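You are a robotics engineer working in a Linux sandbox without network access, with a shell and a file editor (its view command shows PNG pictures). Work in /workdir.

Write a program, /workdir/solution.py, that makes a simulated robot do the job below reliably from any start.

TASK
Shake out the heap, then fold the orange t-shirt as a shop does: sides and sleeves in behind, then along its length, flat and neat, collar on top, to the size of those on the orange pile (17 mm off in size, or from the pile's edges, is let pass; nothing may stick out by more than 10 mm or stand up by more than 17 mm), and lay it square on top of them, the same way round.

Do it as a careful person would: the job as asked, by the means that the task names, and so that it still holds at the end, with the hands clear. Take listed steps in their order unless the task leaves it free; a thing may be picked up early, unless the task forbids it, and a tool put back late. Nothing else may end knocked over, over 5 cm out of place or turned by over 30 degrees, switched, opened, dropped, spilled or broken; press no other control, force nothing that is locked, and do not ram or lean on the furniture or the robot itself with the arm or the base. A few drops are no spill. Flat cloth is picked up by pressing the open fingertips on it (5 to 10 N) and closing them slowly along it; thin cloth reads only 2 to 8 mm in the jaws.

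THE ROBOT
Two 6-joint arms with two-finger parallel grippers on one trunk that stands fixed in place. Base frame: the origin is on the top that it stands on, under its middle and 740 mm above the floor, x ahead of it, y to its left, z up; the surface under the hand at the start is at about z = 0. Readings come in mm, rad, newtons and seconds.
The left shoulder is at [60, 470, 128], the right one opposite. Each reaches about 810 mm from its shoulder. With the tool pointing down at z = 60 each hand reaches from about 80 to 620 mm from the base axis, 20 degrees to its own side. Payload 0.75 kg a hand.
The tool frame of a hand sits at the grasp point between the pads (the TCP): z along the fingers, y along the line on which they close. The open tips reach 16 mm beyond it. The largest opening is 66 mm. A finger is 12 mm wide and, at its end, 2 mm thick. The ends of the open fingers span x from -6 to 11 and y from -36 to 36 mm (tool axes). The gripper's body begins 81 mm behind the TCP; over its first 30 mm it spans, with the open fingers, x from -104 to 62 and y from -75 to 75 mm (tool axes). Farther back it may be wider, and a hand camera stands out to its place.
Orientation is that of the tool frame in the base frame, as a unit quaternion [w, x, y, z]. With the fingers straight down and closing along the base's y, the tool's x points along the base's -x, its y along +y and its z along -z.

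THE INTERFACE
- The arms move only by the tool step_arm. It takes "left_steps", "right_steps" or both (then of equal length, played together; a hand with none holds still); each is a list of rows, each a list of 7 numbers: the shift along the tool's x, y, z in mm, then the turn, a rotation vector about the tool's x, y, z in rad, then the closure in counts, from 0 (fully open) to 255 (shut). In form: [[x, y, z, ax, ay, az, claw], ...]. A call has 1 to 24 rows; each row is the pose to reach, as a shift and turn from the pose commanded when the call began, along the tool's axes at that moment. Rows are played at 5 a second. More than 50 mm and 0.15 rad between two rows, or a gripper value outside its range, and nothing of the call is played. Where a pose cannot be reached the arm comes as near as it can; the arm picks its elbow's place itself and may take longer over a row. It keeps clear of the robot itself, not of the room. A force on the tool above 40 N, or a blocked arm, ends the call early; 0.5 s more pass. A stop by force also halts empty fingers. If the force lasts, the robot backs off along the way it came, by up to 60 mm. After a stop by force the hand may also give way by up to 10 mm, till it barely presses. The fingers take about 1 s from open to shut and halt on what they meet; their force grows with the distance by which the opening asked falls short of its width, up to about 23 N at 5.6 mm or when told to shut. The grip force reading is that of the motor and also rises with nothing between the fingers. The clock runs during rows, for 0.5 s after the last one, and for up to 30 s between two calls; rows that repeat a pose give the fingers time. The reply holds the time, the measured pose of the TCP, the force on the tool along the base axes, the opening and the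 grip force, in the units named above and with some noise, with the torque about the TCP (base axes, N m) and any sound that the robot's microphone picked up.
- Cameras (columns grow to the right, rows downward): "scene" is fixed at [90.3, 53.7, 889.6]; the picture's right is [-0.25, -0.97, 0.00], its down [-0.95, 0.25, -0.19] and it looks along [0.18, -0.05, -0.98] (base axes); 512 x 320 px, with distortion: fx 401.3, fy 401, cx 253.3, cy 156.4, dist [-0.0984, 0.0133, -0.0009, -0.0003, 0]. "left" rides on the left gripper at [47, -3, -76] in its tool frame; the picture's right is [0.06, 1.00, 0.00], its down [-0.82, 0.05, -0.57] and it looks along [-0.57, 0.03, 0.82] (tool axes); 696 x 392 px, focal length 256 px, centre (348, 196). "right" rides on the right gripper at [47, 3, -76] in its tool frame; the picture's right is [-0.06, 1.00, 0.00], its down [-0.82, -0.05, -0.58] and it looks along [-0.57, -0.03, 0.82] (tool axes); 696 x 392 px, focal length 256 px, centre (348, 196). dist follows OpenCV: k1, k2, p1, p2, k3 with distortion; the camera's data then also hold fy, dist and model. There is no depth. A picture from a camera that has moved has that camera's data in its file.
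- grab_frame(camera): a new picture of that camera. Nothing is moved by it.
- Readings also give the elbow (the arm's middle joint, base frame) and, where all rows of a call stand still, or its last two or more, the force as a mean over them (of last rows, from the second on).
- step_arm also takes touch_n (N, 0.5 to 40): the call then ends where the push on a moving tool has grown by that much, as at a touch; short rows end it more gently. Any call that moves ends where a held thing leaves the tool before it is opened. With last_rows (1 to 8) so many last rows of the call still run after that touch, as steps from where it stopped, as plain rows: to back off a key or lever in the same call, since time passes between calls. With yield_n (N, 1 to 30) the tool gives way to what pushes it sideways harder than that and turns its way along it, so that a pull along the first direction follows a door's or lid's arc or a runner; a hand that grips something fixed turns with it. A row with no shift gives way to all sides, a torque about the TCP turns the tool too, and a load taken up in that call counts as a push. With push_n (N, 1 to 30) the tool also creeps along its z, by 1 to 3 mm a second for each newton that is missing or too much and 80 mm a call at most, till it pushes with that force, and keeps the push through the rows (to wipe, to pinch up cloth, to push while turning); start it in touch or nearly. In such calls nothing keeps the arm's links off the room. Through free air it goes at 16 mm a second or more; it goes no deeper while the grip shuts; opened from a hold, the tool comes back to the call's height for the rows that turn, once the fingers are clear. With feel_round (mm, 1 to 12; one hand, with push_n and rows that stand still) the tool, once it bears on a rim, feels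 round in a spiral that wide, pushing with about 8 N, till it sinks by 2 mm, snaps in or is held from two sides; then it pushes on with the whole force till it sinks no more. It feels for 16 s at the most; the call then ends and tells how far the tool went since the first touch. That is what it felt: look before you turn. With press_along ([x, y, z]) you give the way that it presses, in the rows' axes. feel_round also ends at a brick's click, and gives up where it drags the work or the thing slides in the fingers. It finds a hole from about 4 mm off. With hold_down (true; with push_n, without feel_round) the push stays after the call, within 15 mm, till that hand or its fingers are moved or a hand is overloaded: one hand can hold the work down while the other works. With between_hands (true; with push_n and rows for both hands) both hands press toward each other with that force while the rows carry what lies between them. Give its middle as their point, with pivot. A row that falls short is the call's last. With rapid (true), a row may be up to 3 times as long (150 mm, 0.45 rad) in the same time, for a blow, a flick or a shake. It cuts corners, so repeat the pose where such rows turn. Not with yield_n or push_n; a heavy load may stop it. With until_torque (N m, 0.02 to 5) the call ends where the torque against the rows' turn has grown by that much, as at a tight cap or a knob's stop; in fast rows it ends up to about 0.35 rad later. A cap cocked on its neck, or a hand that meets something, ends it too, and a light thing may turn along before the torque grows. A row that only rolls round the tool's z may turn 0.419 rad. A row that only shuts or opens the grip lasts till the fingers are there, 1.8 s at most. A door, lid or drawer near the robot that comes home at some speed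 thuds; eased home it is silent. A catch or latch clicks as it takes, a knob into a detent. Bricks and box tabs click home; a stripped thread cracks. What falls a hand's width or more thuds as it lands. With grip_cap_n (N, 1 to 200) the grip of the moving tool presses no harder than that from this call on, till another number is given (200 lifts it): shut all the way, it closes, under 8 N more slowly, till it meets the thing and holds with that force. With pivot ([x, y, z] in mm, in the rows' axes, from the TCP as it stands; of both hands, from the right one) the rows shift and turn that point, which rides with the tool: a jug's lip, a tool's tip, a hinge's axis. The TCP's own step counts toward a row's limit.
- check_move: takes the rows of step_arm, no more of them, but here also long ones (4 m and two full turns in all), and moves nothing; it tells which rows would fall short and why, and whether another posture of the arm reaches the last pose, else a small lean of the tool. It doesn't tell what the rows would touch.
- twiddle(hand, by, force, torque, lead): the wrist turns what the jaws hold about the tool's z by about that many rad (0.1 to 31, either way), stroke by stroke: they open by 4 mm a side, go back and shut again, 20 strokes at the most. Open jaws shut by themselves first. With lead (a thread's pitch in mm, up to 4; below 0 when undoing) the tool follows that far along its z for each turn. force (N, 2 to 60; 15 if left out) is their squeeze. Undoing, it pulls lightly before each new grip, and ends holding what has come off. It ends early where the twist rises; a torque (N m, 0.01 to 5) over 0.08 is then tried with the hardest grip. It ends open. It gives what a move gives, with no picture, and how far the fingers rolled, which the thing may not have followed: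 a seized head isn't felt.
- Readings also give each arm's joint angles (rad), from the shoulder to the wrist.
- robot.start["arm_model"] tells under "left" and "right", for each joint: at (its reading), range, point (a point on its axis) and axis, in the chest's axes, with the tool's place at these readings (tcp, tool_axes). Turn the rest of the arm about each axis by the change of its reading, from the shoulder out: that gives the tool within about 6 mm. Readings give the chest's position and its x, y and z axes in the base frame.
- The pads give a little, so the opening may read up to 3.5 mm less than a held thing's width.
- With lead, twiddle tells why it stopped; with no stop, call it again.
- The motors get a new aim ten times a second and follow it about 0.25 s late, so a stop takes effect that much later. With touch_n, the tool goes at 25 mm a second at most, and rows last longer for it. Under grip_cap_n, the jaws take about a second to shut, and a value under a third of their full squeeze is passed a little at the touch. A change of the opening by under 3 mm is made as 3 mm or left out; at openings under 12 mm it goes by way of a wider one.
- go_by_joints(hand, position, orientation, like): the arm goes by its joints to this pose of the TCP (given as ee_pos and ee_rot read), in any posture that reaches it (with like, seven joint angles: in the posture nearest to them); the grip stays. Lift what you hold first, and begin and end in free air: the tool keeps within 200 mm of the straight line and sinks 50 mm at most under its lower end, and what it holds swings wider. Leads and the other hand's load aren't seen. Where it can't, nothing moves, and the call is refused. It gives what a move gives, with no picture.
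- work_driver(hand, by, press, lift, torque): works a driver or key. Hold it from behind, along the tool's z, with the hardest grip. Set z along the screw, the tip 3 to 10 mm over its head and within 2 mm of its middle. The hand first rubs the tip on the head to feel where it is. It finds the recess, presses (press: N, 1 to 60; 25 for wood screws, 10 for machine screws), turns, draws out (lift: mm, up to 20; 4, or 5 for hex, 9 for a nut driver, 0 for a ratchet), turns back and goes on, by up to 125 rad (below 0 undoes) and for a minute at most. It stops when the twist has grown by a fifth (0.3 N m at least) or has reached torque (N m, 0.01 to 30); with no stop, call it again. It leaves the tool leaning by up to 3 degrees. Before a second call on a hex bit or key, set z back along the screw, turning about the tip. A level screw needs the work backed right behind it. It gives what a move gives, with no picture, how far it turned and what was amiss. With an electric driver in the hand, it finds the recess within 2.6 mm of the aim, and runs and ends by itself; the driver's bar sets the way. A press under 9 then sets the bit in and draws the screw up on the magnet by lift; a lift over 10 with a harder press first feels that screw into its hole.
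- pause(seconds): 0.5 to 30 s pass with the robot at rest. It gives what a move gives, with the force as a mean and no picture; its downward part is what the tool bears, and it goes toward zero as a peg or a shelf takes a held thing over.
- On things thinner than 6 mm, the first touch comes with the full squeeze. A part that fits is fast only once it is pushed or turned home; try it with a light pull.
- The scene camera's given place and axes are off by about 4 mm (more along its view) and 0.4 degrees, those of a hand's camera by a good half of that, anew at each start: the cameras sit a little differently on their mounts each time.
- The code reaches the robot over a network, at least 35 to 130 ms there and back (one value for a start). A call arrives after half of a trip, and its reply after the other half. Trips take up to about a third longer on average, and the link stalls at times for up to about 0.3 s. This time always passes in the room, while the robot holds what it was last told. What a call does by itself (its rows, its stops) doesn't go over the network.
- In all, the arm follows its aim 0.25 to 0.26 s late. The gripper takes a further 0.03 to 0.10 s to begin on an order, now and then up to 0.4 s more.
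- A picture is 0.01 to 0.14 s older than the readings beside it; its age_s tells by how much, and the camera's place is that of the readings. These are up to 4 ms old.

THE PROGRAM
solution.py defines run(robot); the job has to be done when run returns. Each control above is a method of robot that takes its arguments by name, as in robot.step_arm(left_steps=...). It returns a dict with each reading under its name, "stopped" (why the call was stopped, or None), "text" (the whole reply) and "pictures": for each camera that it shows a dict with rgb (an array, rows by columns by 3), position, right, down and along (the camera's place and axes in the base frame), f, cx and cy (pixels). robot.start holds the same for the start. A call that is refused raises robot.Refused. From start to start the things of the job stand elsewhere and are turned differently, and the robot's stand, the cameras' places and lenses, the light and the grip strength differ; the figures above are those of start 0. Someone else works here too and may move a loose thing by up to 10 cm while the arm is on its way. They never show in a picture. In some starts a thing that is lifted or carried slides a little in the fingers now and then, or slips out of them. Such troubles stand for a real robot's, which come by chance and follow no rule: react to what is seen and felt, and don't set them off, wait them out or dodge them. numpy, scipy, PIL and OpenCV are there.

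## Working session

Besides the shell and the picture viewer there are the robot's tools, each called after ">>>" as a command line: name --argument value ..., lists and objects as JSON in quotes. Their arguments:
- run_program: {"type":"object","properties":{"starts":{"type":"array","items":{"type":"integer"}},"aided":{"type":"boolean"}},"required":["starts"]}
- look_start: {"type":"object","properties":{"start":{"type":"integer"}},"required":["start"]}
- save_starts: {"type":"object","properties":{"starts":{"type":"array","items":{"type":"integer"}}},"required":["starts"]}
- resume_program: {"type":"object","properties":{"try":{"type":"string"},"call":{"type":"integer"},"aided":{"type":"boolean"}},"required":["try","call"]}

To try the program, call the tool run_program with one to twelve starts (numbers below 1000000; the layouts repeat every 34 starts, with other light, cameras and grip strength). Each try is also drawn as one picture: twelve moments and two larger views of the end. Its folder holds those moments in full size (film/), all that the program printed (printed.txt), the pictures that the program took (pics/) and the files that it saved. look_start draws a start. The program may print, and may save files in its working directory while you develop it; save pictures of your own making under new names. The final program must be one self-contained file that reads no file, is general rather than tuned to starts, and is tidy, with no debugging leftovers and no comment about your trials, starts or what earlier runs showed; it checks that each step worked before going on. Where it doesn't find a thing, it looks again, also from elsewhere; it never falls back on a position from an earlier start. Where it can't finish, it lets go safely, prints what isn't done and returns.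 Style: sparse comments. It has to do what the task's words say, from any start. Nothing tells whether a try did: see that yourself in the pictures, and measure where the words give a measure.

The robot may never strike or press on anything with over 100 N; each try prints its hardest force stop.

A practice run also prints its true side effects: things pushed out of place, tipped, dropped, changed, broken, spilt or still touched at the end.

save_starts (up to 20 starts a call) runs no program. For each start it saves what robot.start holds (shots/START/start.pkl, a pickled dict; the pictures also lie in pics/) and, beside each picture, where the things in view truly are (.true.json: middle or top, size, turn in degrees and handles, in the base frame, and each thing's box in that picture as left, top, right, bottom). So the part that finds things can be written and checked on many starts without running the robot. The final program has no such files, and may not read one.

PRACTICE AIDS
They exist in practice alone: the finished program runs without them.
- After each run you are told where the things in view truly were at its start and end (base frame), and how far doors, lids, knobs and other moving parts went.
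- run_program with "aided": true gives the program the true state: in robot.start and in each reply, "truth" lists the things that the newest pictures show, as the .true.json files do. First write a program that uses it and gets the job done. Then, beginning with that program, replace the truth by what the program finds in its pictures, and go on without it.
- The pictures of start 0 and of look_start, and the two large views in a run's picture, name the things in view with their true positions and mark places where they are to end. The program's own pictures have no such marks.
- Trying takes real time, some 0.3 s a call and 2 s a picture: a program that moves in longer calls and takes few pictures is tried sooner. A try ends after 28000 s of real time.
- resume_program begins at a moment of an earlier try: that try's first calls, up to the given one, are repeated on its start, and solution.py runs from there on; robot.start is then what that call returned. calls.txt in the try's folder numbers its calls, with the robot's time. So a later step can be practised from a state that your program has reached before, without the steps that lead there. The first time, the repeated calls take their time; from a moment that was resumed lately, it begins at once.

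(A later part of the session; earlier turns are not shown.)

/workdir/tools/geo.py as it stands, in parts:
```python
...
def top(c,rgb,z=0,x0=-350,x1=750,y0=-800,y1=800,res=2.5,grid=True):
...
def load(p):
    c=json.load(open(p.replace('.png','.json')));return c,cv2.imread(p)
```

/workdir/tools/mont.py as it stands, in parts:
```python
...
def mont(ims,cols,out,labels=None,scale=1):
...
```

```bash
cd /workdir; cat src/exp2.py; cat src/exp3.py; cat src/exp4.py; cat tools/fake.py; cat tools/geo.py; cat tools/mont.py
```

```text
def best(hand, p, yaw, pitch=0.0, grip=SHUT, dyaw=0.6, top=1.4):
    p = np.array(p, float)
    c = [(min(slack(hand, p, tool(yaw + a, b)), 35) - 12 * abs(a) - 12 * abs(b - pitch), a, b)
         for a in np.linspace(-dyaw, dyaw, 9) for b in np.arange(0, top + 0.01, 0.1)]
    s, a, b = max(c)
    if slack(hand, p, tool(yaw + a, b)) < 0:
        log("no reach", hand, p, s)
    return Pose(p, tool(yaw + a, b), grip)


def run(robot):
    A = Arms(robot)
    sid = start_id(robot)
    V = {0: (66, 3, 0, "x", 1), 9: (45, 3, 0, "z", 1), 16: (66, -3, 0, "x", -1), 26: (45, 8, 0, "n", 1),
         11: (66, 3, 1, "z", 1), 17: (45, 3, 1, "x", 1), 3: (66, 8, 1, "n", 1), 2: (30, 3, 0, "xz", 1)}[sid]
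    width, zpress, corner, shake, way = V
    log(sid, V)
    T = robot.start["truth"][0]
    c = np.array(T["centre"][:2])
    th = angle_of(np.array(T["neck"][:2]) - c)
    M = np.array([heading(th), heading(th + math.pi / 2)]).T
    g0 = 255 * (1 - width / 66)
    s1 = c + M @ (vec(78, -78) if corner else vec(85, -55))
    s2 = c + M @ (vec(-78, 70) if corner else vec(-75, 55))
    P = {"right": best("right", (*s1, 20), th + 2.4, 0.3, g0, 0.3, 0.6), "left": best("left", (*s2, 20), th - 0.3, 0.3, g0, 0.3, 0.6)}
    for h in HANDS:
        P[h].p[:2] -= TIP * P[h].R[:2, 2]
    A.go({h: P[h].but(by=(0, 0, 150)) for h in HANDS}, {h: P[h].but(by=(0, 0, 25)) for h in HANDS})
    for h in HANDS:
        A.picture(h)
    D = {h: P[h].but(p=(*P[h].p[:2], zpress)) for h in HANDS}
    A.go({**D, "n": 3}, {**{h: D[h].but(grip=SHUT) for h in HANDS}, "n": 6}, {**{h: D[h].but(grip=SHUT) for h in HANDS}, "n": 2})
    for h in HANDS:
        A.picture(h)
    cy = 90
    def pair(x, sep, z, pitch=0.7):
        return {"left": best("left", (x, cy + sep / 2, z), -1.4, pitch), "right": best("right", (x, cy - sep / 2, z), 1.4, pitch)}
    A.go({h: D[h].but(grip=SHUT, by=(0, 0, 120)) for h in HANDS}, pair(300, 330, 330), pair(300, 380, 420))
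    A.picture("scene")
    sep = 380
    while sep < 620:
        sep += 30
        A.go(pair(300, sep, 420))
        got = A.pos("left")[1] - A.pos("right")[1]
        if sep - got > 24:
            break
    sep = got - 5
    for cam in ("scene", "left", "right"):
        A.picture(cam)
    top = pair(300, sep, 470)
    legs = [top]
    for k in range(3):
        if "x" in shake:
            legs += [{h: top[h].but(by=(60, 0, 0)) for h in HANDS}] * 1 + [{h: top[h].but(by=(-60, 0, 0)) for h in HANDS}] * 1
        if "z" in shake:
            legs += [{h: top[h].but(by=(0, 0, -110)) for h in HANDS}] * 1 + [top] * 1
    if len(legs) > 1:
        A.go(*legs, top, step=140, turn=0.4, rapid=True)
        A.picture("scene")
    x0, x1 = (130, 530) if way > 0 else (560, 200)
    A.go(pair(x0, sep, 460), pair(x0, sep, 400), pair((x0 + x1) / 2, sep, 170, 0.6), pair(x1, sep, 35, 0.5))
    A.picture("scene")
    O = {h: A.cmd[h].but(grip=100) for h in HANDS}
    A.go({**O, "n": 3}, {h: O[h].but(by=(0, 0, 120)) for h in HANDS},
         {"left": Pose((330, 480, 250), tool(-1.2), OPEN), "right": Pose((330, -400, 250), tool(1.2), OPEN)})
    for cam in ("scene", "left", "right"):
        A.picture(cam)


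def look_at(hand, target, dist, yaw, lean):
    R = tool(yaw, lean - 0.607)
    along = R @ vec(-0.57, 0, 0.82)
    return Pose(np.array(target) - dist * along - R @ vec(47, 0, -76), R, OPEN)


def path_ok(A, h, P):
    return all(slack(h, r[h].p, r[h].R) > 8 for r in A.rows([{h: P}]))


def run(robot):
    A = Arms(robot)
    T = robot.start["truth"]
    c = np.array(T[3]["centre"])
    park = {"left": Pose((330, 520, 250), tool(0), OPEN), "right": Pose((330, -480, 250), tool(0), OPEN)}
    A.go(park)
    A.picture("scene")
    for h in HANDS:
        az = azimuth(h, c)
        for dy, lean, d in ((0, 0.5, 400), (0, 0.9, 400), (0, 1.1, 450), (0.7, 0.6, 380), (0.7, 0.95, 420), (-0.7, 0.6, 380), (-0.7, 0.95, 420), (-1.4, 0.6, 380), (1.4, 0.6, 380), (0, 0.25, 360), (0, 0.7, 330)):
            yaw = az + dy
            P = look_at(h, c + vec(*((60 + 90 * lean) * heading(yaw)), 0), d + 50 * lean, yaw, lean)
            if P.p[0] > 130 and P.p[2] > 160 and path_ok(A, h, P):
                A.go({h: P})
                A.picture(h)
        A.go({h: park[h]})
    spots = {"right": [((400, -300), 1.0, 0), ((300, -400), 0.3, 0), ((420, -90), 0.8, 0.5), ((420, -90), 1.6, 0.7), ((420, -130), 0, 0)],
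             "left": [((330, 450), 0, 0), ((400, -70), -1.2, 0.7), ((450, 420), -1.5, 0.5)]}
    for h in HANDS:
        for xy, yaw, pitch in spots[h]:
            P = Pose((*xy, 160), tool(yaw, pitch), 100)
            if not path_ok(A, h, P):
                continue
            A.go({h: P}, {h: P.but(p=(*xy, 40))})
            for z in (12, 4, -4):
                A.go({h: P.but(p=(*xy, z)), "n": 2})
            A.picture("scene")
            A.picture(h)
            A.go({h: P})
        A.go({h: park[h]})


def run(robot):
    A = Arms(robot)
    def down(R):
        return [float(v) for v in R.T @ vec(0, 0, -1)]
    def probe(P):
        A.go({h: A.cmd[h].but(by=(0, 0, 40)) for h in P})
        A.go({h: A.cmd[h].but(by=(0, 0, -15), grip=80) for h in P})
        A.go({h: P[h].but(p=(*P[h].p[:2], 150)) for h in P})
    A.go({"left": Pose((330, 520, 250), tool(0), OPEN), "right": Pose((330, -480, 250), tool(0), OPEN)})
    for case in range(5):
        P = [{"right": Pose((300, -400, 34), tool(0.3), 80)},
             {"right": Pose((420, -120, 34), tool(1.2, 0.6), 80)},
             {"right": Pose((300, -400, 34), tool(0.3, 0.4), 80), "left": Pose((400, -60, 34), tool(-1.2, 0.4 + 0.3), 80)},
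             {"right": Pose((300, -400, 34), tool(0.3, 0.6), 80), "left": Pose((400, -60, 34), tool(-1.2, 0.6), 80)},
             {"right": Pose((300, -400, 34), tool(0.3, 0.6), 80), "left": Pose((400, -60, 34), tool(-1.2, 0.6), 80)}][case]
        log("case", case)
        A.go({h: P[h].but(by=(0, 0, 130)) for h in P}, P)
        d = down(P["right"].R)
        S = {h: P[h].but(grip=SHUT) for h in P}
        if case == 0:
            A.go(P, push_n=6)
            A.go({h: A.cmd[h].but(grip=SHUT) for h in P}, push_n=6)
        elif case == 1:
            A.go(S, push_n=6, press_along=d)
        elif case == 2:
            A.go(P, S, push_n=6, press_along=d)
        elif case == 3:
            A.go({**P, "n": 5}, {**S, "n": 4}, push_n=6, press_along=d)
        elif case == 4:
            A.go({**P, "n": 2}, push_n=6, press_along=d, hold_down=True)
            A.go({h: A.cmd[h].but(grip=SHUT) for h in P}, push_n=6, press_along=d)
        probe(P)
# kinematic stand-in to catch crashes and refused calls before a real try
import sys,pickle,json,numpy as np,importlib.util,os
from scipy.spatial.transform import Rotation as Ro
class Fake:
    class Refused(Exception):pass
    def __init__(s,n,S):
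        s.S=S;s.start=pickle.load(open(f'/workdir/shots/{n}/start.pkl','rb'))
        s.start['truth']=json.load(open(f'/workdir/shots/{n}/pics/000_scene.true.json'))['things']
        s.r=dict(s.start);s.t=0
    def step_arm(s,left_steps=None,right_steps=None,**o):
        r=dict(s.r);r['text']='';n=0
        for h,st in(('left',left_steps),('right',right_steps)):
            if not st:continue
            n=len(st);assert n<=24
            p=np.array(r[h+'_ee_pos']);w,x,y,z=r[h+'_ee_rot'];R=Ro.from_quat([x,y,z,w]).as_matrix()
            pp,pR=p,R;k=3 if o.get('rapid') else 1;bad=0
            for row in st:
                q=p+R@row[:3];Q=R@Ro.from_rotvec(row[3:6]).as_matrix()
                assert np.linalg.norm(q-pp)<=50*k and Ro.from_matrix(pR.T@Q).magnitude()<=.15*k and 0<=row[6]<=255
                bad=min(bad,s.S.slack(h,q,Q))
                pp,pR=q,Q
            if bad<0:r['text']+=f'SLACK {h} {bad:.0f}\n'
            x,y,z,w=Ro.from_matrix(Q).as_quat();r[h+'_ee_pos']=np.round(q,1).tolist();r[h+'_ee_rot']=[w,x,y,z];r[h+'_opening']=round(max(4,66*(1-row[6]/255)),1)
        s.t+=n*.2+.6;r['time']=s.t;r['text']=r['text'].strip() or 'time';s.r=r;return r
    def pause(s,seconds):
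        s.t+=seconds;return s.r
    def grab_frame(s,camera):
        s.t+=.12;return {'pictures':s.start['pictures'],'truth':s.start['truth']}
if __name__=='__main__':
    os.makedirs('/tmp/fk',exist_ok=True);os.chdir('/tmp/fk')
    sp=importlib.util.spec_from_file_location('S','/workdir/solution.py');S=importlib.util.module_from_spec(sp);sp.loader.exec_module(S)
    for n in sys.argv[1:]:
        open('log.txt','w').close();f=Fake(int(n),S);S.run(f)
        L=open('log.txt').read().split('\n')
        print(n,round(f.t),[ (L[i-1][:8],l.strip()) for i,l in enumerate(L) if 'SLACK' in l or 'no reach' in l])
import numpy as np,cv2,json,pickle
def project(c,P):
    P=np.asarray(P,float)-np.asarray(c['position'])
    x=P@np.asarray(c['right']);y=P@np.asarray(c['down']);z=P@np.asarray(c['along'])
    z=np.where(z<1,np.nan,z)
    x=x/z;y=y/z
    if 'dist' in c and c['dist'] is not None:
        k1,k2,p1,p2,k3=c['dist'];r2=x*x+y*y
        g=1+k1*r2+k2*r2*r2+k3*r2**3
        g=np.where(r2>1.8,np.nan,g)
        x,y=x*g+2*p1*x*y+p2*(r2+2*x*x),y*g+p1*(r2+2*y*y)+2*p2*x*y
    return np.stack([c['f']*x+c['cx'],c.get('fy',c['f'])*y+c['cy']],-1)
def top(c,rgb,z=0,x0=-350,x1=750,y0=-800,y1=800,res=2.5,grid=True):
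    xs=np.arange(x1,x0,-res);ys=np.arange(y1,y0,-res)
    X,Y=np.meshgrid(xs,ys,indexing='ij')
    uv=np.nan_to_num(project(c,np.stack([X,Y,np.full_like(X,z)],-1)),nan=-99).astype(np.float32)
    im=cv2.remap(rgb,uv[...,0],uv[...,1],cv2.INTER_CUBIC)
    if grid:
        for x in range(int(np.ceil(x0/100))*100,int(x1),100):
            for y in range(int(np.ceil(y0/100))*100,int(y1),100):
                cv2.circle(im,(int((y1-y)/res),int((x1-x)/res)),2 if x==0 or y==0 else 1,(0,255,0),-1)
    return im
def load(p):
    c=json.load(open(p.replace('.png','.json')));return c,cv2.imread(p)
import cv2,numpy as np,sys
def mont(ims,cols,out,labels=None,scale=1):
    ims=[cv2.resize(i,None,fx=scale,fy=scale,interpolation=cv2.INTER_AREA if scale<1 else cv2.INTER_CUBIC) if scale!=1 else i.copy() for i in ims]
    h=max(i.shape[0] for i in ims);w=max(i.shape[1] for i in ims)
    rows=(len(ims)+cols-1)//cols
    M=np.zeros((rows*h,cols*w,3),np.uint8)
    for k,i in enumerate(ims):
        if labels: cv2.putText(i,str(labels[k]),(4,14),0,0.45,(0,255,255),1,cv2.LINE_AA)
        M[k//cols*h:k//cols*h+i.shape[0],k%cols*w:k%cols*w+i.shape[1]]=i
    cv2.imwrite(out,M)
if __name__=='__main__':
    out=sys.argv[1];cols=int(sys.argv[2]);sc=float(sys.argv[3]);fs=sys.argv[4:]
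    mont([cv2.imread(f) for f in fs],cols,out,['/'.join(f.split('/')[-3:]).replace('pics/','') for f in fs],sc)
```

```bash
cd /workdir; ls view; ls runs/006_start17 runs/006_start17/pics runs/006_start17/film; cat runs/006_start17/log.txt | cut -c1-260; cat shots/60/pics/000_scene.true.json
```

```text
a.png
b.png
runs/006_start17:
calls.txt
film
film.png
log.txt
pics
printed.txt
solution.py

runs/006_start17/film:
00_0s.png
01_9s.png
02_9s.png
03_13s.png
04_18s.png
05_20s.png
06_20s.png
07_22s.png
08_27s.png
09_31s.png
10_31s.png
11_31s.png

runs/006_start17/pics:
000_left.json
000_left.png
000_right.json
000_right.png
000_scene.json
000_scene.png
002_left.json
002_left.png
003_right.json
003_right.png
006_left.json
006_left.png
007_right.json
007_right.png
009_scene.json
009_scene.png
019_scene.json
019_scene.png
020_left.json
020_left.png
021_right.json
021_right.png
023_scene.json
023_scene.png
025_scene.json
025_scene.png
027_scene.json
027_scene.png
028_left.json
028_left.png
029_right.json
029_right.png
17 (45, 3, 1, 'x', 1)
[t=3.9 r=5] 19r  | l [260,131,45] e[-1,-1,129] op 45.4 F[1,-1,3] | r [439,-11,45] e[-4,-4,131] op 45.1 F[-2,-1,1]
    ! right hand out of reach, approached as far as the arm can: row 16 (row 16: the arm is stretched; short by 8.0 mm and 0.087 rad)
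    truth [[276,34,1],[342,67,1],[431,-9,1],[270,119,1],[436,75,5]] open 0.21 top 111.0
[t=8.8 r=77] 12r  | l [260,131,3] e[1,-2,129] op 0.0 F[0,-1,2] | r [439,-11,3] e[5,7,26] op 3.6 F[6,3,19]
    truth [[276,34,1],[342,67,1],[437,0,0],[270,119,1],[437,75,5]] open 0.2 top 111.0
[t=12.5 r=156] 15r  | l [300,280,420] e[-4,2,121] op 0.0 F[-2,0,-3] | r [300,-100,420] e[-7,-5,0] op 3.4 F[-6,-5,-9]
    ! left hand out of reach, approached as far as the arm can: row 15 (row 15: joint 5 at its end (1 is at the shoulder); short by 6.0 mm and 0.0 rad)
    truth [[262,7,3],[314,-147,115],[301,-99,394],[383,-82,1],[263,-150,182]] open 0.16 top 415.0
[t=14.2 r=186] 3r  | l [300,295,420] e[6,-1,-2] op 0.0 F[6,-2,6] | r [300,-115,420] e[2,2,-6] op 3.4 F[5,7,6]
    truth [[268,8,3],[268,-122,102],[310,-108,387],[355,-127,1],[247,-79,176]] open 0.14 top 408.0
[t=15.1 r=199] 1r  | l [300,310,420] e[8,0,-3] op 0.0 F[6,-1,5] | r [300,-130,420] e[3,3,-7] op 3.4 F[6,6,6]
    truth [[268,8,4],[269,-142,102],[311,-122,386],[357,-127,1],[242,-104,176]] open 0.14 top 407.0
[t=15.8 r=213] 1r  | l [300,325,420] e[9,0,-3] op 0.0 F[5,-1,3] | r [300,-145,420] e[3,3,-6] op 3.4 F[4,6,5]
    truth [[268,8,2],[270,-148,101],[310,-138,387],[358,-128,1],[241,-115,176]] open 0.14 top 408.0
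[t=16.6 r=225] 1r  | l [300,340,420] e[8,0,-4] op 0.0 F[6,-1,5] | r [300,-160,420] e[2,1,-6] op 3.4 F[5,6,6]
    truth [[267,4,2],[269,-162,100],[309,-155,387],[363,-131,1],[236,-144,176]] open 0.15 top 408.0
[t=17.4 r=239] 1r  | l [300,355,420] e[7,1,-4] op 0.0 F[4,-1,3] | r [300,-175,420] e[4,0,-5] op 3.4 F[5,4,6]
    truth [[268,-12,2],[273,-183,101],[310,-170,388],[366,-139,1],[238,-171,176]] open 0.15 top 409.0
[t=18.1 r=252] 1r  | l [300,370,420] e[6,1,-3] op 0.0 F[4,-1,2] | r [300,-190,420] e[3,-2,-4] op 3.4 F[6,4,5]
    truth [[270,-24,2],[275,-195,100],[310,-187,388],[366,-140,1],[239,-188,175]] open 0.14 top 409.0
[t=18.9 r=266] 1r  | l [300,385,420] e[3,2,-3] op 0.0 F[1,-1,-2] | r [300,-205,420] e[2,0,-5] op 3.4 F[5,4,5]
    truth [[272,-37,2],[274,-207,100],[308,-201,387],[367,-148,1],[238,-208,175]] open 0.14 top 408.0
[t=19.7 r=280] 1r  | l [300,400,420] e[4,3,-1] op 0.0 F[5,1,4] | r [300,-220,420] e[4,-1,-4] op 3.4 F[5,4,6]
    truth [[274,-54,2],[275,-219,99],[309,-217,387],[370,-156,1],[240,-227,174]] open 0.14 top 408.0
[t=22.3 r=338] 8r {'rapid': True} | l [300,399,470] e[-4,5,1] op 0.0 F[-4,1,-6] | r [300,-219,470] e[-10,-4,8] op 3.4 F[-4,-2,-10]
    truth [[301,-145,4],[252,-148,163],[298,-218,451],[304,-219,13],[202,-194,241]] open 0.1 top 471.0
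[t=26.8 r=460] 19r  | l [530,399,35] e[-3,1,1] op 0.0 F[-7,0,0] | r [530,-219,35] e[-4,1,0] op 3.4 F[-9,-2,-1]
    truth [[281,-145,2],[260,-151,90],[521,-210,8],[291,-210,34],[308,-122,40]] open 0.23 top 102.0
[t=30.8 r=520] 13r  | l [330,480,250] e[5,2,-4] op 65.8 F[6,1,1] | r [330,-400,250] e[5,-1,-2] op 66.0 F[7,2,3]
    truth [[281,-145,1],[260,-150,89],[539,-162,15],[291,-209,34],[304,-124,34]] open 0.27 top 101.0
{"time_s": 0.0, "things": [{"name": "orange t-shirt", "centre": [283.0, 175.0, 32.0], "corners": [[200.0, 252.0, 4.0], [294.0, 48.0, 9.0], [366.0, 104.0, 2.0], [243.0, 291.0, 3.0]], "top_z": 111.0, "own_corners": [[205.0, 194.0, 1.0], [277.0, 180.0, 1.0], [301.0, 65.0, 1.0], [252.0, 265.0, 1.0]], "lies_open": 0.21, "neck": [356.0, 129.0, 5.0], "box": [125, 122, 214, 189]}]}
```

View /workdir/start0/pics/000_scene.png

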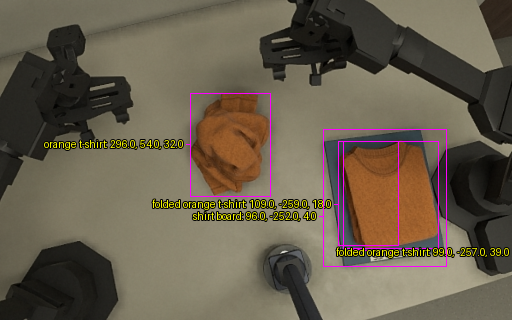

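```bash
cd /workdir; cat > /tmp/m.py <<'E'
import sys,glob; sys.path.insert(0,'tools')
from geo import *; from mont import mont
ims=[];lab=[]
for s in (0,2,3,9,11,16,26):
    f=sorted(glob.glob(f'runs/006_start{s}/pics/*_scene.png'))[-1]
    c,im=load(f); ims.append(top(c,im,0,-50,700,-350,500,2.0)); lab.append(s)
mont(ims,4,'view/a.png',lab)
E
python3 /tmp/m.py; for s in 0 2 3 9 11 16 26; do echo $s; grep truth runs/006_start$s/log.txt | tail -2; done
```

```text
0
    truth [[184,415,187],[177,427,37],[121,315,48],[143,387,461],[184,333,253]] open 0.11 top 467.0
    truth [[193,422,2],[186,469,2],[122,310,1],[234,296,3],[190,344,3]] open 0.25 top 69.0
2
    truth [[125,239,183],[94,-48,181],[135,-168,414],[138,352,450],[144,97,372]] open 0.16 top 460.0
    truth [[112,312,2],[172,331,11],[165,561,29],[151,550,74],[179,439,53]] open 0.19 top 147.0
3
    truth [[298,-191,9],[68,-202,132],[135,-198,437],[287,-132,18],[157,-239,210]] open 0.17 top 458.0
    truth [[296,-190,2],[104,-231,51],[88,-256,52],[287,-128,10],[153,-251,63]] open 0.25 top 134.0
9
    truth [[192,-119,13],[261,-269,17],[519,-233,15],[203,-250,24],[314,-195,34]] open 0.3 top 71.0
    truth [[192,-119,13],[262,-269,16],[508,-233,14],[203,-250,24],[314,-195,33]] open 0.31 top 70.0
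11
    truth [[294,-82,4],[97,-195,96],[138,-198,436],[331,-115,15],[210,-186,200]] open 0.16 top 447.0
    truth [[296,-79,2],[110,-204,51],[92,-223,51],[337,-102,10],[201,-213,69]] open 0.23 top 129.0
16
    truth [[459,404,28],[517,403,2],[568,299,9],[227,373,46],[380,359,32]] open 0.3 top 83.0
    truth [[456,404,28],[516,403,2],[566,299,9],[223,369,26],[380,359,30]] open 0.31 top 55.0
26
    truth [[275,257,2],[284,-52,6],[517,-138,9],[525,310,15],[435,102,4]] open 0.61 top 45.0
    truth [[313,250,2],[259,-62,5],[519,-165,1],[555,247,11],[431,58,2]] open 0.65 top 35.0
```

View /workdir/view/a.png

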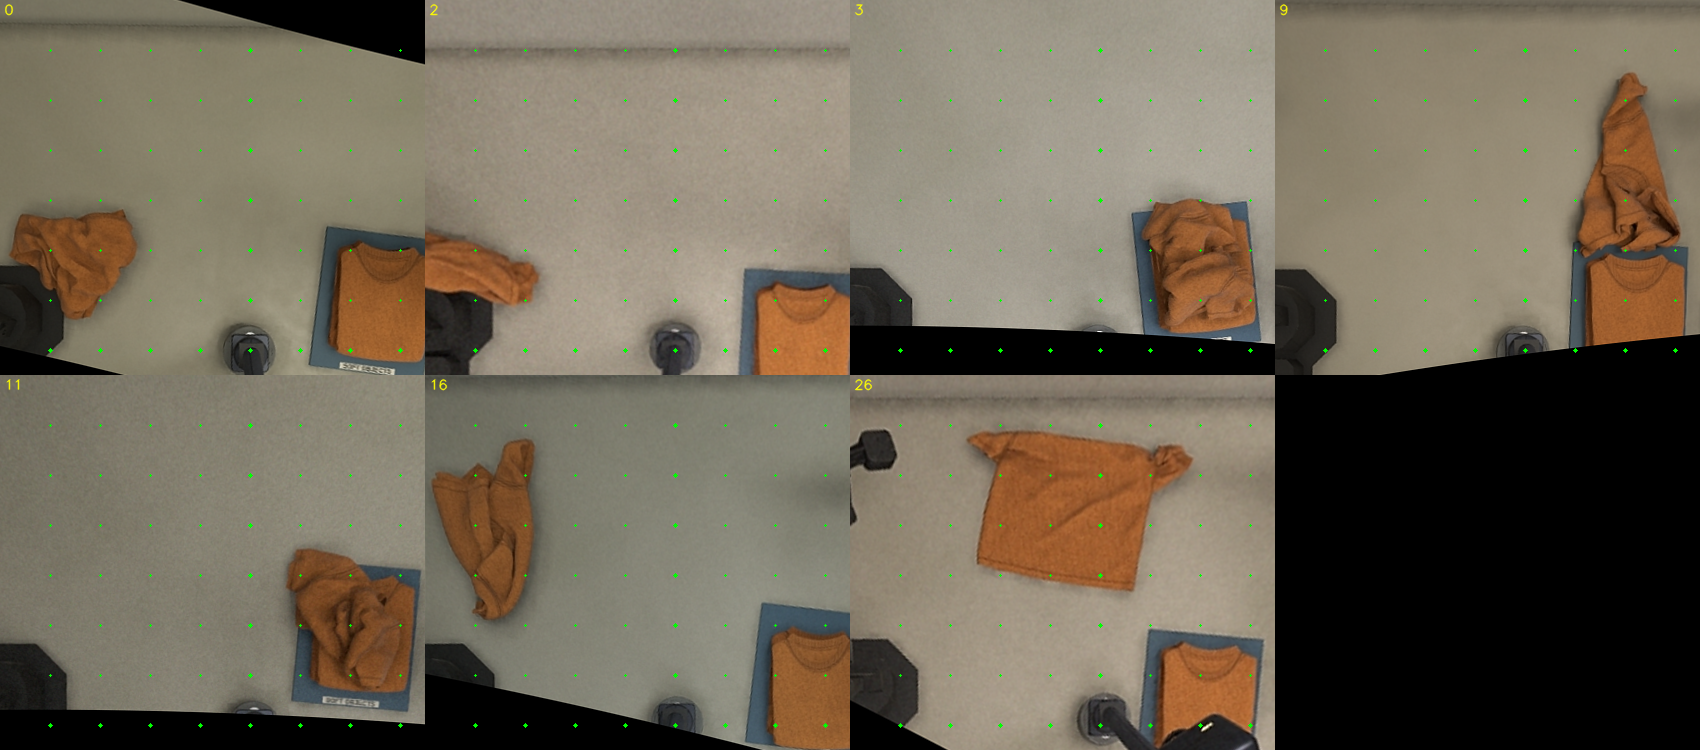

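View /workdir/runs/006_start3/film.png

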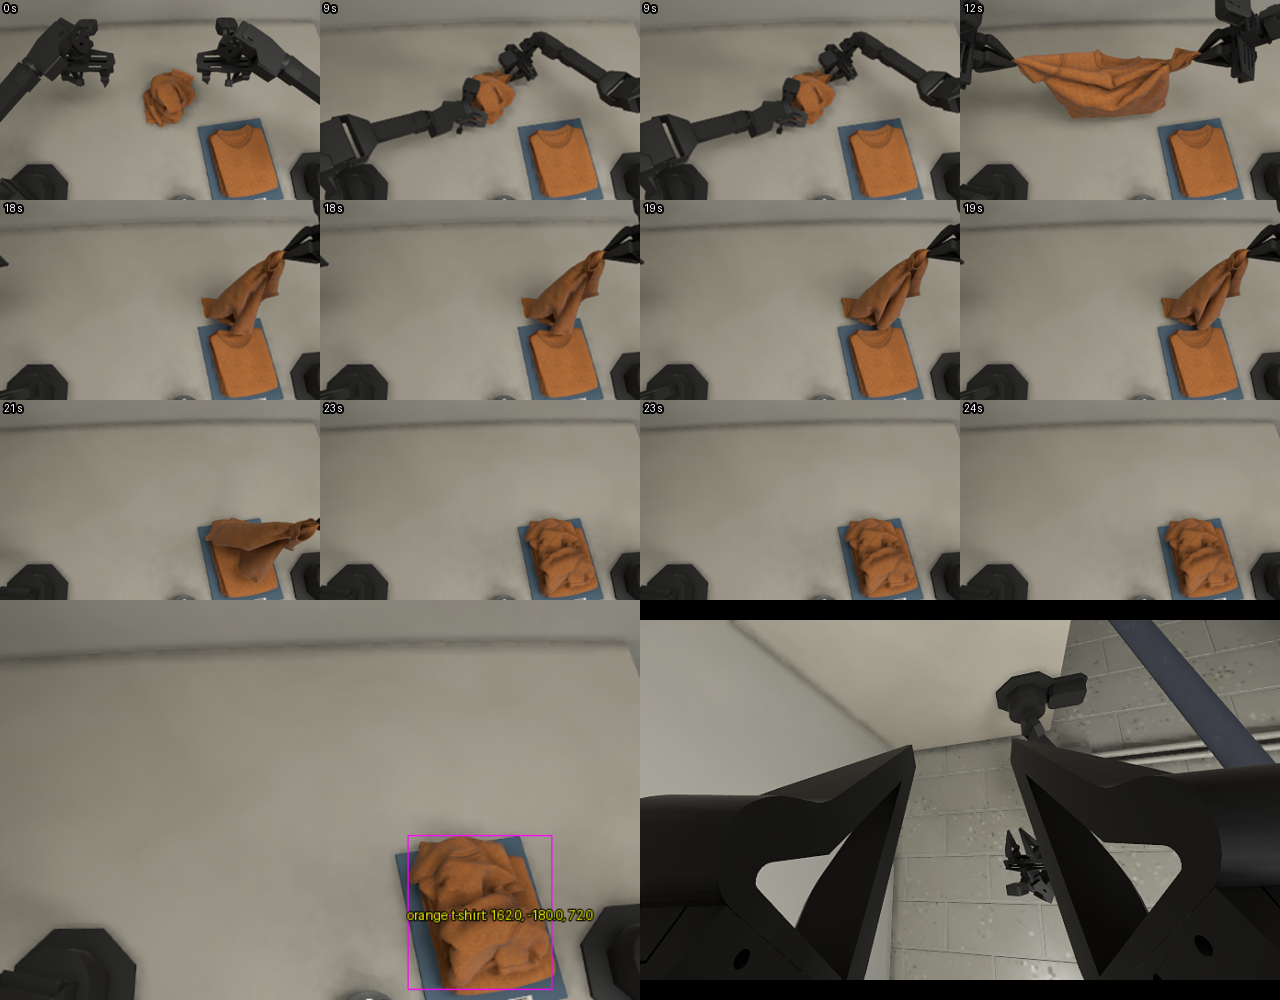

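```bash
cd /workdir; cut -c1-330 runs/009_start7/log.txt; echo; cut -c1-260 runs/006_start26/log.txt; grep -h "!" runs/006_start*/log.txt | cut -c1-200 | sort | uniq -c | sort -rn | head -20
```

```text
[t=1.2 r=2] 3r  | l [330,520,250] e[3,-1,-2] op 66.1 F[7,1,4] | r [330,-480,250] e[3,2,-3] op 66.1 F[6,0,4]
case 0
[t=3.0 r=5] 6r  | r [300,-400,34] e[4,2,6] op 45.5 F[1,0,4]
[t=3.8 r=6] 1r {'push_n': 6} | r [300,-400,34] e[4,2,3] op 45.5 F[1,0,4]
[t=5.2 r=7] 1r {'push_n': 6} | r [304,-398,37] e[0,0,-1] op 0.0 F[0,0,4]
[t=6.0 r=9] 1r  | r [304,-399,76] e[-6,-2,-12] op 0.0 F[0,-1,-5]
[t=7.3 r=13] 1r  | r [304,-399,61] e[-1,0,-1] op 45.5 F[0,0,4]
[t=8.3 r=14] 2r  | r [300,-400,150] e[-4,-1,-13] op 45.5 F[1,-1,-4]
case 1
[t=11.1 r=17] 11r  | r [420,-120,34] e[-1,0,-1] op 45.5 F[1,1,3]
[t=12.5 r=20] 1r {'push_n': 6,'press_along': [0.5646424733950353,0.0,0.8253356149096782]} | r [420,-120,34] e[-1,0,-5] op 0.0 F[2,2,3]
[t=13.2 r=22] 1r  | r [419,-120,69] e[-5,-5,-25] op 0.0 F[-1,0,-5]
[t=14.6 r=24] 1r  | r [419,-120,54] e[-1,-2,-6] op 45.5 F[4,2,1]
[t=15.8 r=25] 3r  | r [420,-120,150] e[-2,-4,-24] op 45.5 F[0,0,-4]
case 2
[t=19.7 r=31] 17r  | l [400,-60,34] e[2,0,3] op 46.4 F[2,-2,3] | r [300,-400,34] e[0,2,2] op 45.5 F[1,0,4]
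[t=21.4 r=35] 2r {'push_n': 6,'press_along': [0.3894183423086504,-6.938893903907228e-18,0.921060994002885]} | l [400,-60,34] e[2,0,-4] op 0.0 F[0,0,3] | r [300,-400,34] e[0,1,-4] op 0.0 F[1,1,5]
[t=22.2 r=36] 1r  | l [402,-60,70] e[-4,5,-31] op 0.0 F[0,0,-4] | r [300,-399,70] e[-5,-3,-11] op 0.0 F[1,0,-5]
[t=23.5 r=38] 1r  | l [402,-60,56] e[0,2,-13] op 45.4 F[5,-5,0] | r [300,-399,55] e[0,0,0] op 45.0 F[1,2,4]
[t=24.7 r=39] 3r  | l [400,-60,150] e[0,1,-31] op 45.4 F[0,0,-4] | r [300,-400,150] e[-4,-2,-13] op 45.0 F[1,0,-5]
case 3
[t=26.4 r=42] 5r  | l [400,-60,34] e[3,1,1] op 45.4 F[1,-2,2] | r [300,-400,34] e[0,0,1] op 45.0 F[0,0,5]
[t=29.8 r=48] 9r {'push_n': 6,'press_along': [0.5646424733950353,-1.3877787807814457e-17,0.8253356149096782]} | l [400,-60,34] e[5,1,-17] op 0.0 F[0,4,10] | r [300,-400,34] e[0,0,-13] op 0.0 F[1,0,4]
[t=30.8 r=50] 1r  | l [405,-59,57] e[-6,4,-37] op 0.0 F[1,0,-4] | r [300,-400,61] e[-6,-4,-11] op 0.0 F[2,-2,-6]
[t=31.7 r=51] 1r  | l [405,-59,42] e[-4,1,-21] op 45.0 F[4,-6,0] | r [300,-400,46] e[1,-1,1] op 45.4 F[1,0,5]
[t=32.9 r=52] 3r  | l [400,-60,150] e[-4,1,-36] op 45.0 F[0,1,-4] | r [300,-400,150] e[-2,-3,-13] op 45.4 F[1,1,-5]
case 4
[t=34.4 r=55] 4r  | l [400,-60,34] e[-4,-1,-4] op 45.0 F[2,-2,4] | r [300,-400,34] e[0,0,1] op 45.4 F[0,-1,4]
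[t=35.4 r=56] 2r {'push_n': 6,'press_along': [0.5646424733950353,-1.3877787807814457e-17,0.8253356149096782],'hold_down': True} | l [400,-60,34] e[-4,-1,-10] op 45.0 F[1,-2,3] | r [300,-400,34] e[0,0,-4] op 45.4 F[1,-1,4]
[t=36.8 r=57] 1r {'push_n': 6,'press_along': [0.5646424733950353,-1.3877787807814457e-17,0.8253356149096782]} | l [396,-61,24] e[0,0,-4] op 0.0 F[1,-1,2] | r [300,-400,30] e[0,0,-3] op 0.0 F[2,-2,3]
[t=37.9 r=59] 1r  | l [396,-60,60] e[-3,5,-32] op 0.0 F[0,1,-4] | r [300,-400,67] e[-6,-5,-10] op 0.0 F[1,0,-6]
[t=39.2 r=61] 1r  | l [396,-60,45] e[0,2,-14] op 45.0 F[3,-3,-1] | r [300,-400,52] e[-1,-2,0] op 45.2 F[0,-1,5]
[t=40.4 r=62] 3r  | l [400,-60,150] e[-3,0,-32] op 45.0 F[-1,-1,-4] | r [300,-400,150] e[-3,-3,-12] op 45.2 F[1,0,-5]

26 (45, 8, 0, 'n', 1)
[t=4.0 r=6] 17r  | l [246,265,45] e[0,1,6] op 46.2 F[0,-1,4] | r [327,77,45] e[4,0,4] op 45.0 F[1,1,2]
    truth [[205,194,1],[277,180,1],[301,65,1],[252,265,1],[356,129,5]] open 0.21 top 111.0
[t=13.2 r=285] 11r  | l [246,265,8] e[7,-8,13] op 6.7 F[-4,1,22] | r [327,77,8] e[1,1,3] op 3.7 F[1,0,6]
    truth [[206,197,1],[277,180,1],[318,73,0],[253,256,1],[357,127,5]] open 0.19 top 109.0
[t=16.4 r=380] 12r  | l [300,280,420] e[-2,0,-2] op 4.6 F[-5,0,-8] | r [300,-100,420] e[-4,2,-2] op 3.5 F[-4,-4,-8]
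    truth [[271,239,141],[275,-60,157],[304,-102,402],[303,271,396],[306,99,294]] open 0.17 top 433.0
[t=17.4 r=410] 1r  | l [300,295,420] e[1,0,0] op 4.6 F[1,-3,-1] | r [300,-115,420] e[1,9,-11] op 3.5 F[6,8,6]
    truth [[287,248,142],[293,-48,152],[306,-110,391],[306,286,398],[314,111,295]] open 0.14 top 425.0
[t=18.2 r=436] 1r  | l [300,310,420] e[3,-1,1] op 4.6 F[4,-4,5] | r [300,-130,420] e[1,12,-11] op 3.5 F[5,9,6]
    truth [[292,246,148],[292,-43,160],[304,-121,388],[308,300,398],[309,110,306]] open 0.14 top 427.0
[t=19.0 r=453] 1r  | l [300,325,420] e[3,-5,1] op 4.6 F[6,-9,6] | r [300,-145,420] e[0,14,-11] op 3.5 F[6,15,5]
    truth [[295,246,153],[290,-39,164],[300,-131,384],[308,312,398],[312,106,311]] open 0.14 top 428.0
[t=19.8 r=472] 1r  | l [300,340,420] e[1,-9,3] op 4.5 F[6,-16,6] | r [300,-160,420] e[-2,19,-13] op 3.5 F[5,22,5]
    truth [[297,247,160],[290,-29,167],[296,-141,382],[306,323,400],[315,103,317]] open 0.14 top 428.0
[t=24.5 r=570] 19r  | l [530,324,35] e[-6,-12,4] op 4.5 F[-7,-6,1] | r [530,-144,35] e[-10,10,3] op 3.5 F[-8,3,-1]
    truth [[275,257,2],[284,-52,6],[517,-138,9],[525,310,15],[435,102,4]] open 0.61 top 45.0
[t=28.6 r=634] 14r  | l [330,480,250] e[2,-3,-3] op 65.8 F[6,0,3] | r [330,-400,250] e[7,2,-3] op 65.9 F[6,1,3]
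    truth [[313,250,2],[259,-62,5],[519,-165,1],[555,247,11],[431,58,2]] open 0.65 top 35.0
      2     ! stopped in row 7 (right hand): the held thing left the tool; the commanded pose is now the measured one
      2     ! stopped in row 1 (right hand): the held thing left the tool; the commanded pose is now the measured one
      2     ! stopped in row 1 (left hand): the held thing left the tool; the commanded pose is now the measured one
      2     ! left hand out of reach, approached as far as the arm can: row 4 (row 4: the arm can't take that pose from this posture; short by 7.0 mm and 0.017 rad)
      1     ! stopped in row 7 (left hand): the held thing left the tool; the commanded pose is now the measured one
      1     ! right hand out of reach, approached as far as the arm can: row 6 (row 6: joint 5 at its end (1 is at the shoulder); short by 12.0 mm and 0.0 rad)
      1     ! right hand out of reach, approached as far as the arm can: row 16 (row 16: the arm is stretched; short by 8.0 mm and 0.087 rad)
      1     ! right hand out of reach, approached as far as the arm can: row 14 (row 14: the arm is stretched; short by 3.0 mm and 0.035 rad)
      1     ! left hand out of reach, approached as far as the arm can: row 6 (row 6: joint 5 at its end (1 is at the shoulder); short by 39.0 mm and 0.0 rad)
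      1     ! left hand out of reach, approached as far as the arm can: row 5 (row 5: the arm can't take that pose from this posture; short by 8.0 mm and 0.035 rad)
      1     ! left hand out of reach, approached as far as the arm can: row 5 (row 5: joint 5 at its end (1 is at the shoulder); short by 41.0 mm and 0.0 rad)
      1     ! left hand out of reach, approached as far as the arm can: row 5 (row 5: joint 5 at its end (1 is at the shoulder); short by 31.0 mm and 0.0 rad)
      1     ! left hand out of reach, approached as far as the arm can: row 5 (row 5: joint 5 at its end (1 is at the shoulder); short by 30.0 mm and 0.0 rad)
      1     ! left hand out of reach, approached as far as the arm can: row 4 (row 4: the arm can't take that pose from this posture; short by 8.0 mm and 0.017 rad)
      1     ! left hand out of reach, approached as far as the arm can: row 21 (row 21: the arm would meet the robot's body; short by 15.0 mm and 0.052 rad)
      1     ! left hand out of reach, approached as far as the arm can: row 15 (row 15: joint 5 at its end (1 is at the shoulder); short by 6.0 mm and 0.0 rad)
      1     ! left hand out of reach, approached as far as the arm can: row 13 (row 13: joint 5 at its end (1 is at the shoulder); short by 8.0 mm and 0.0 rad)
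```

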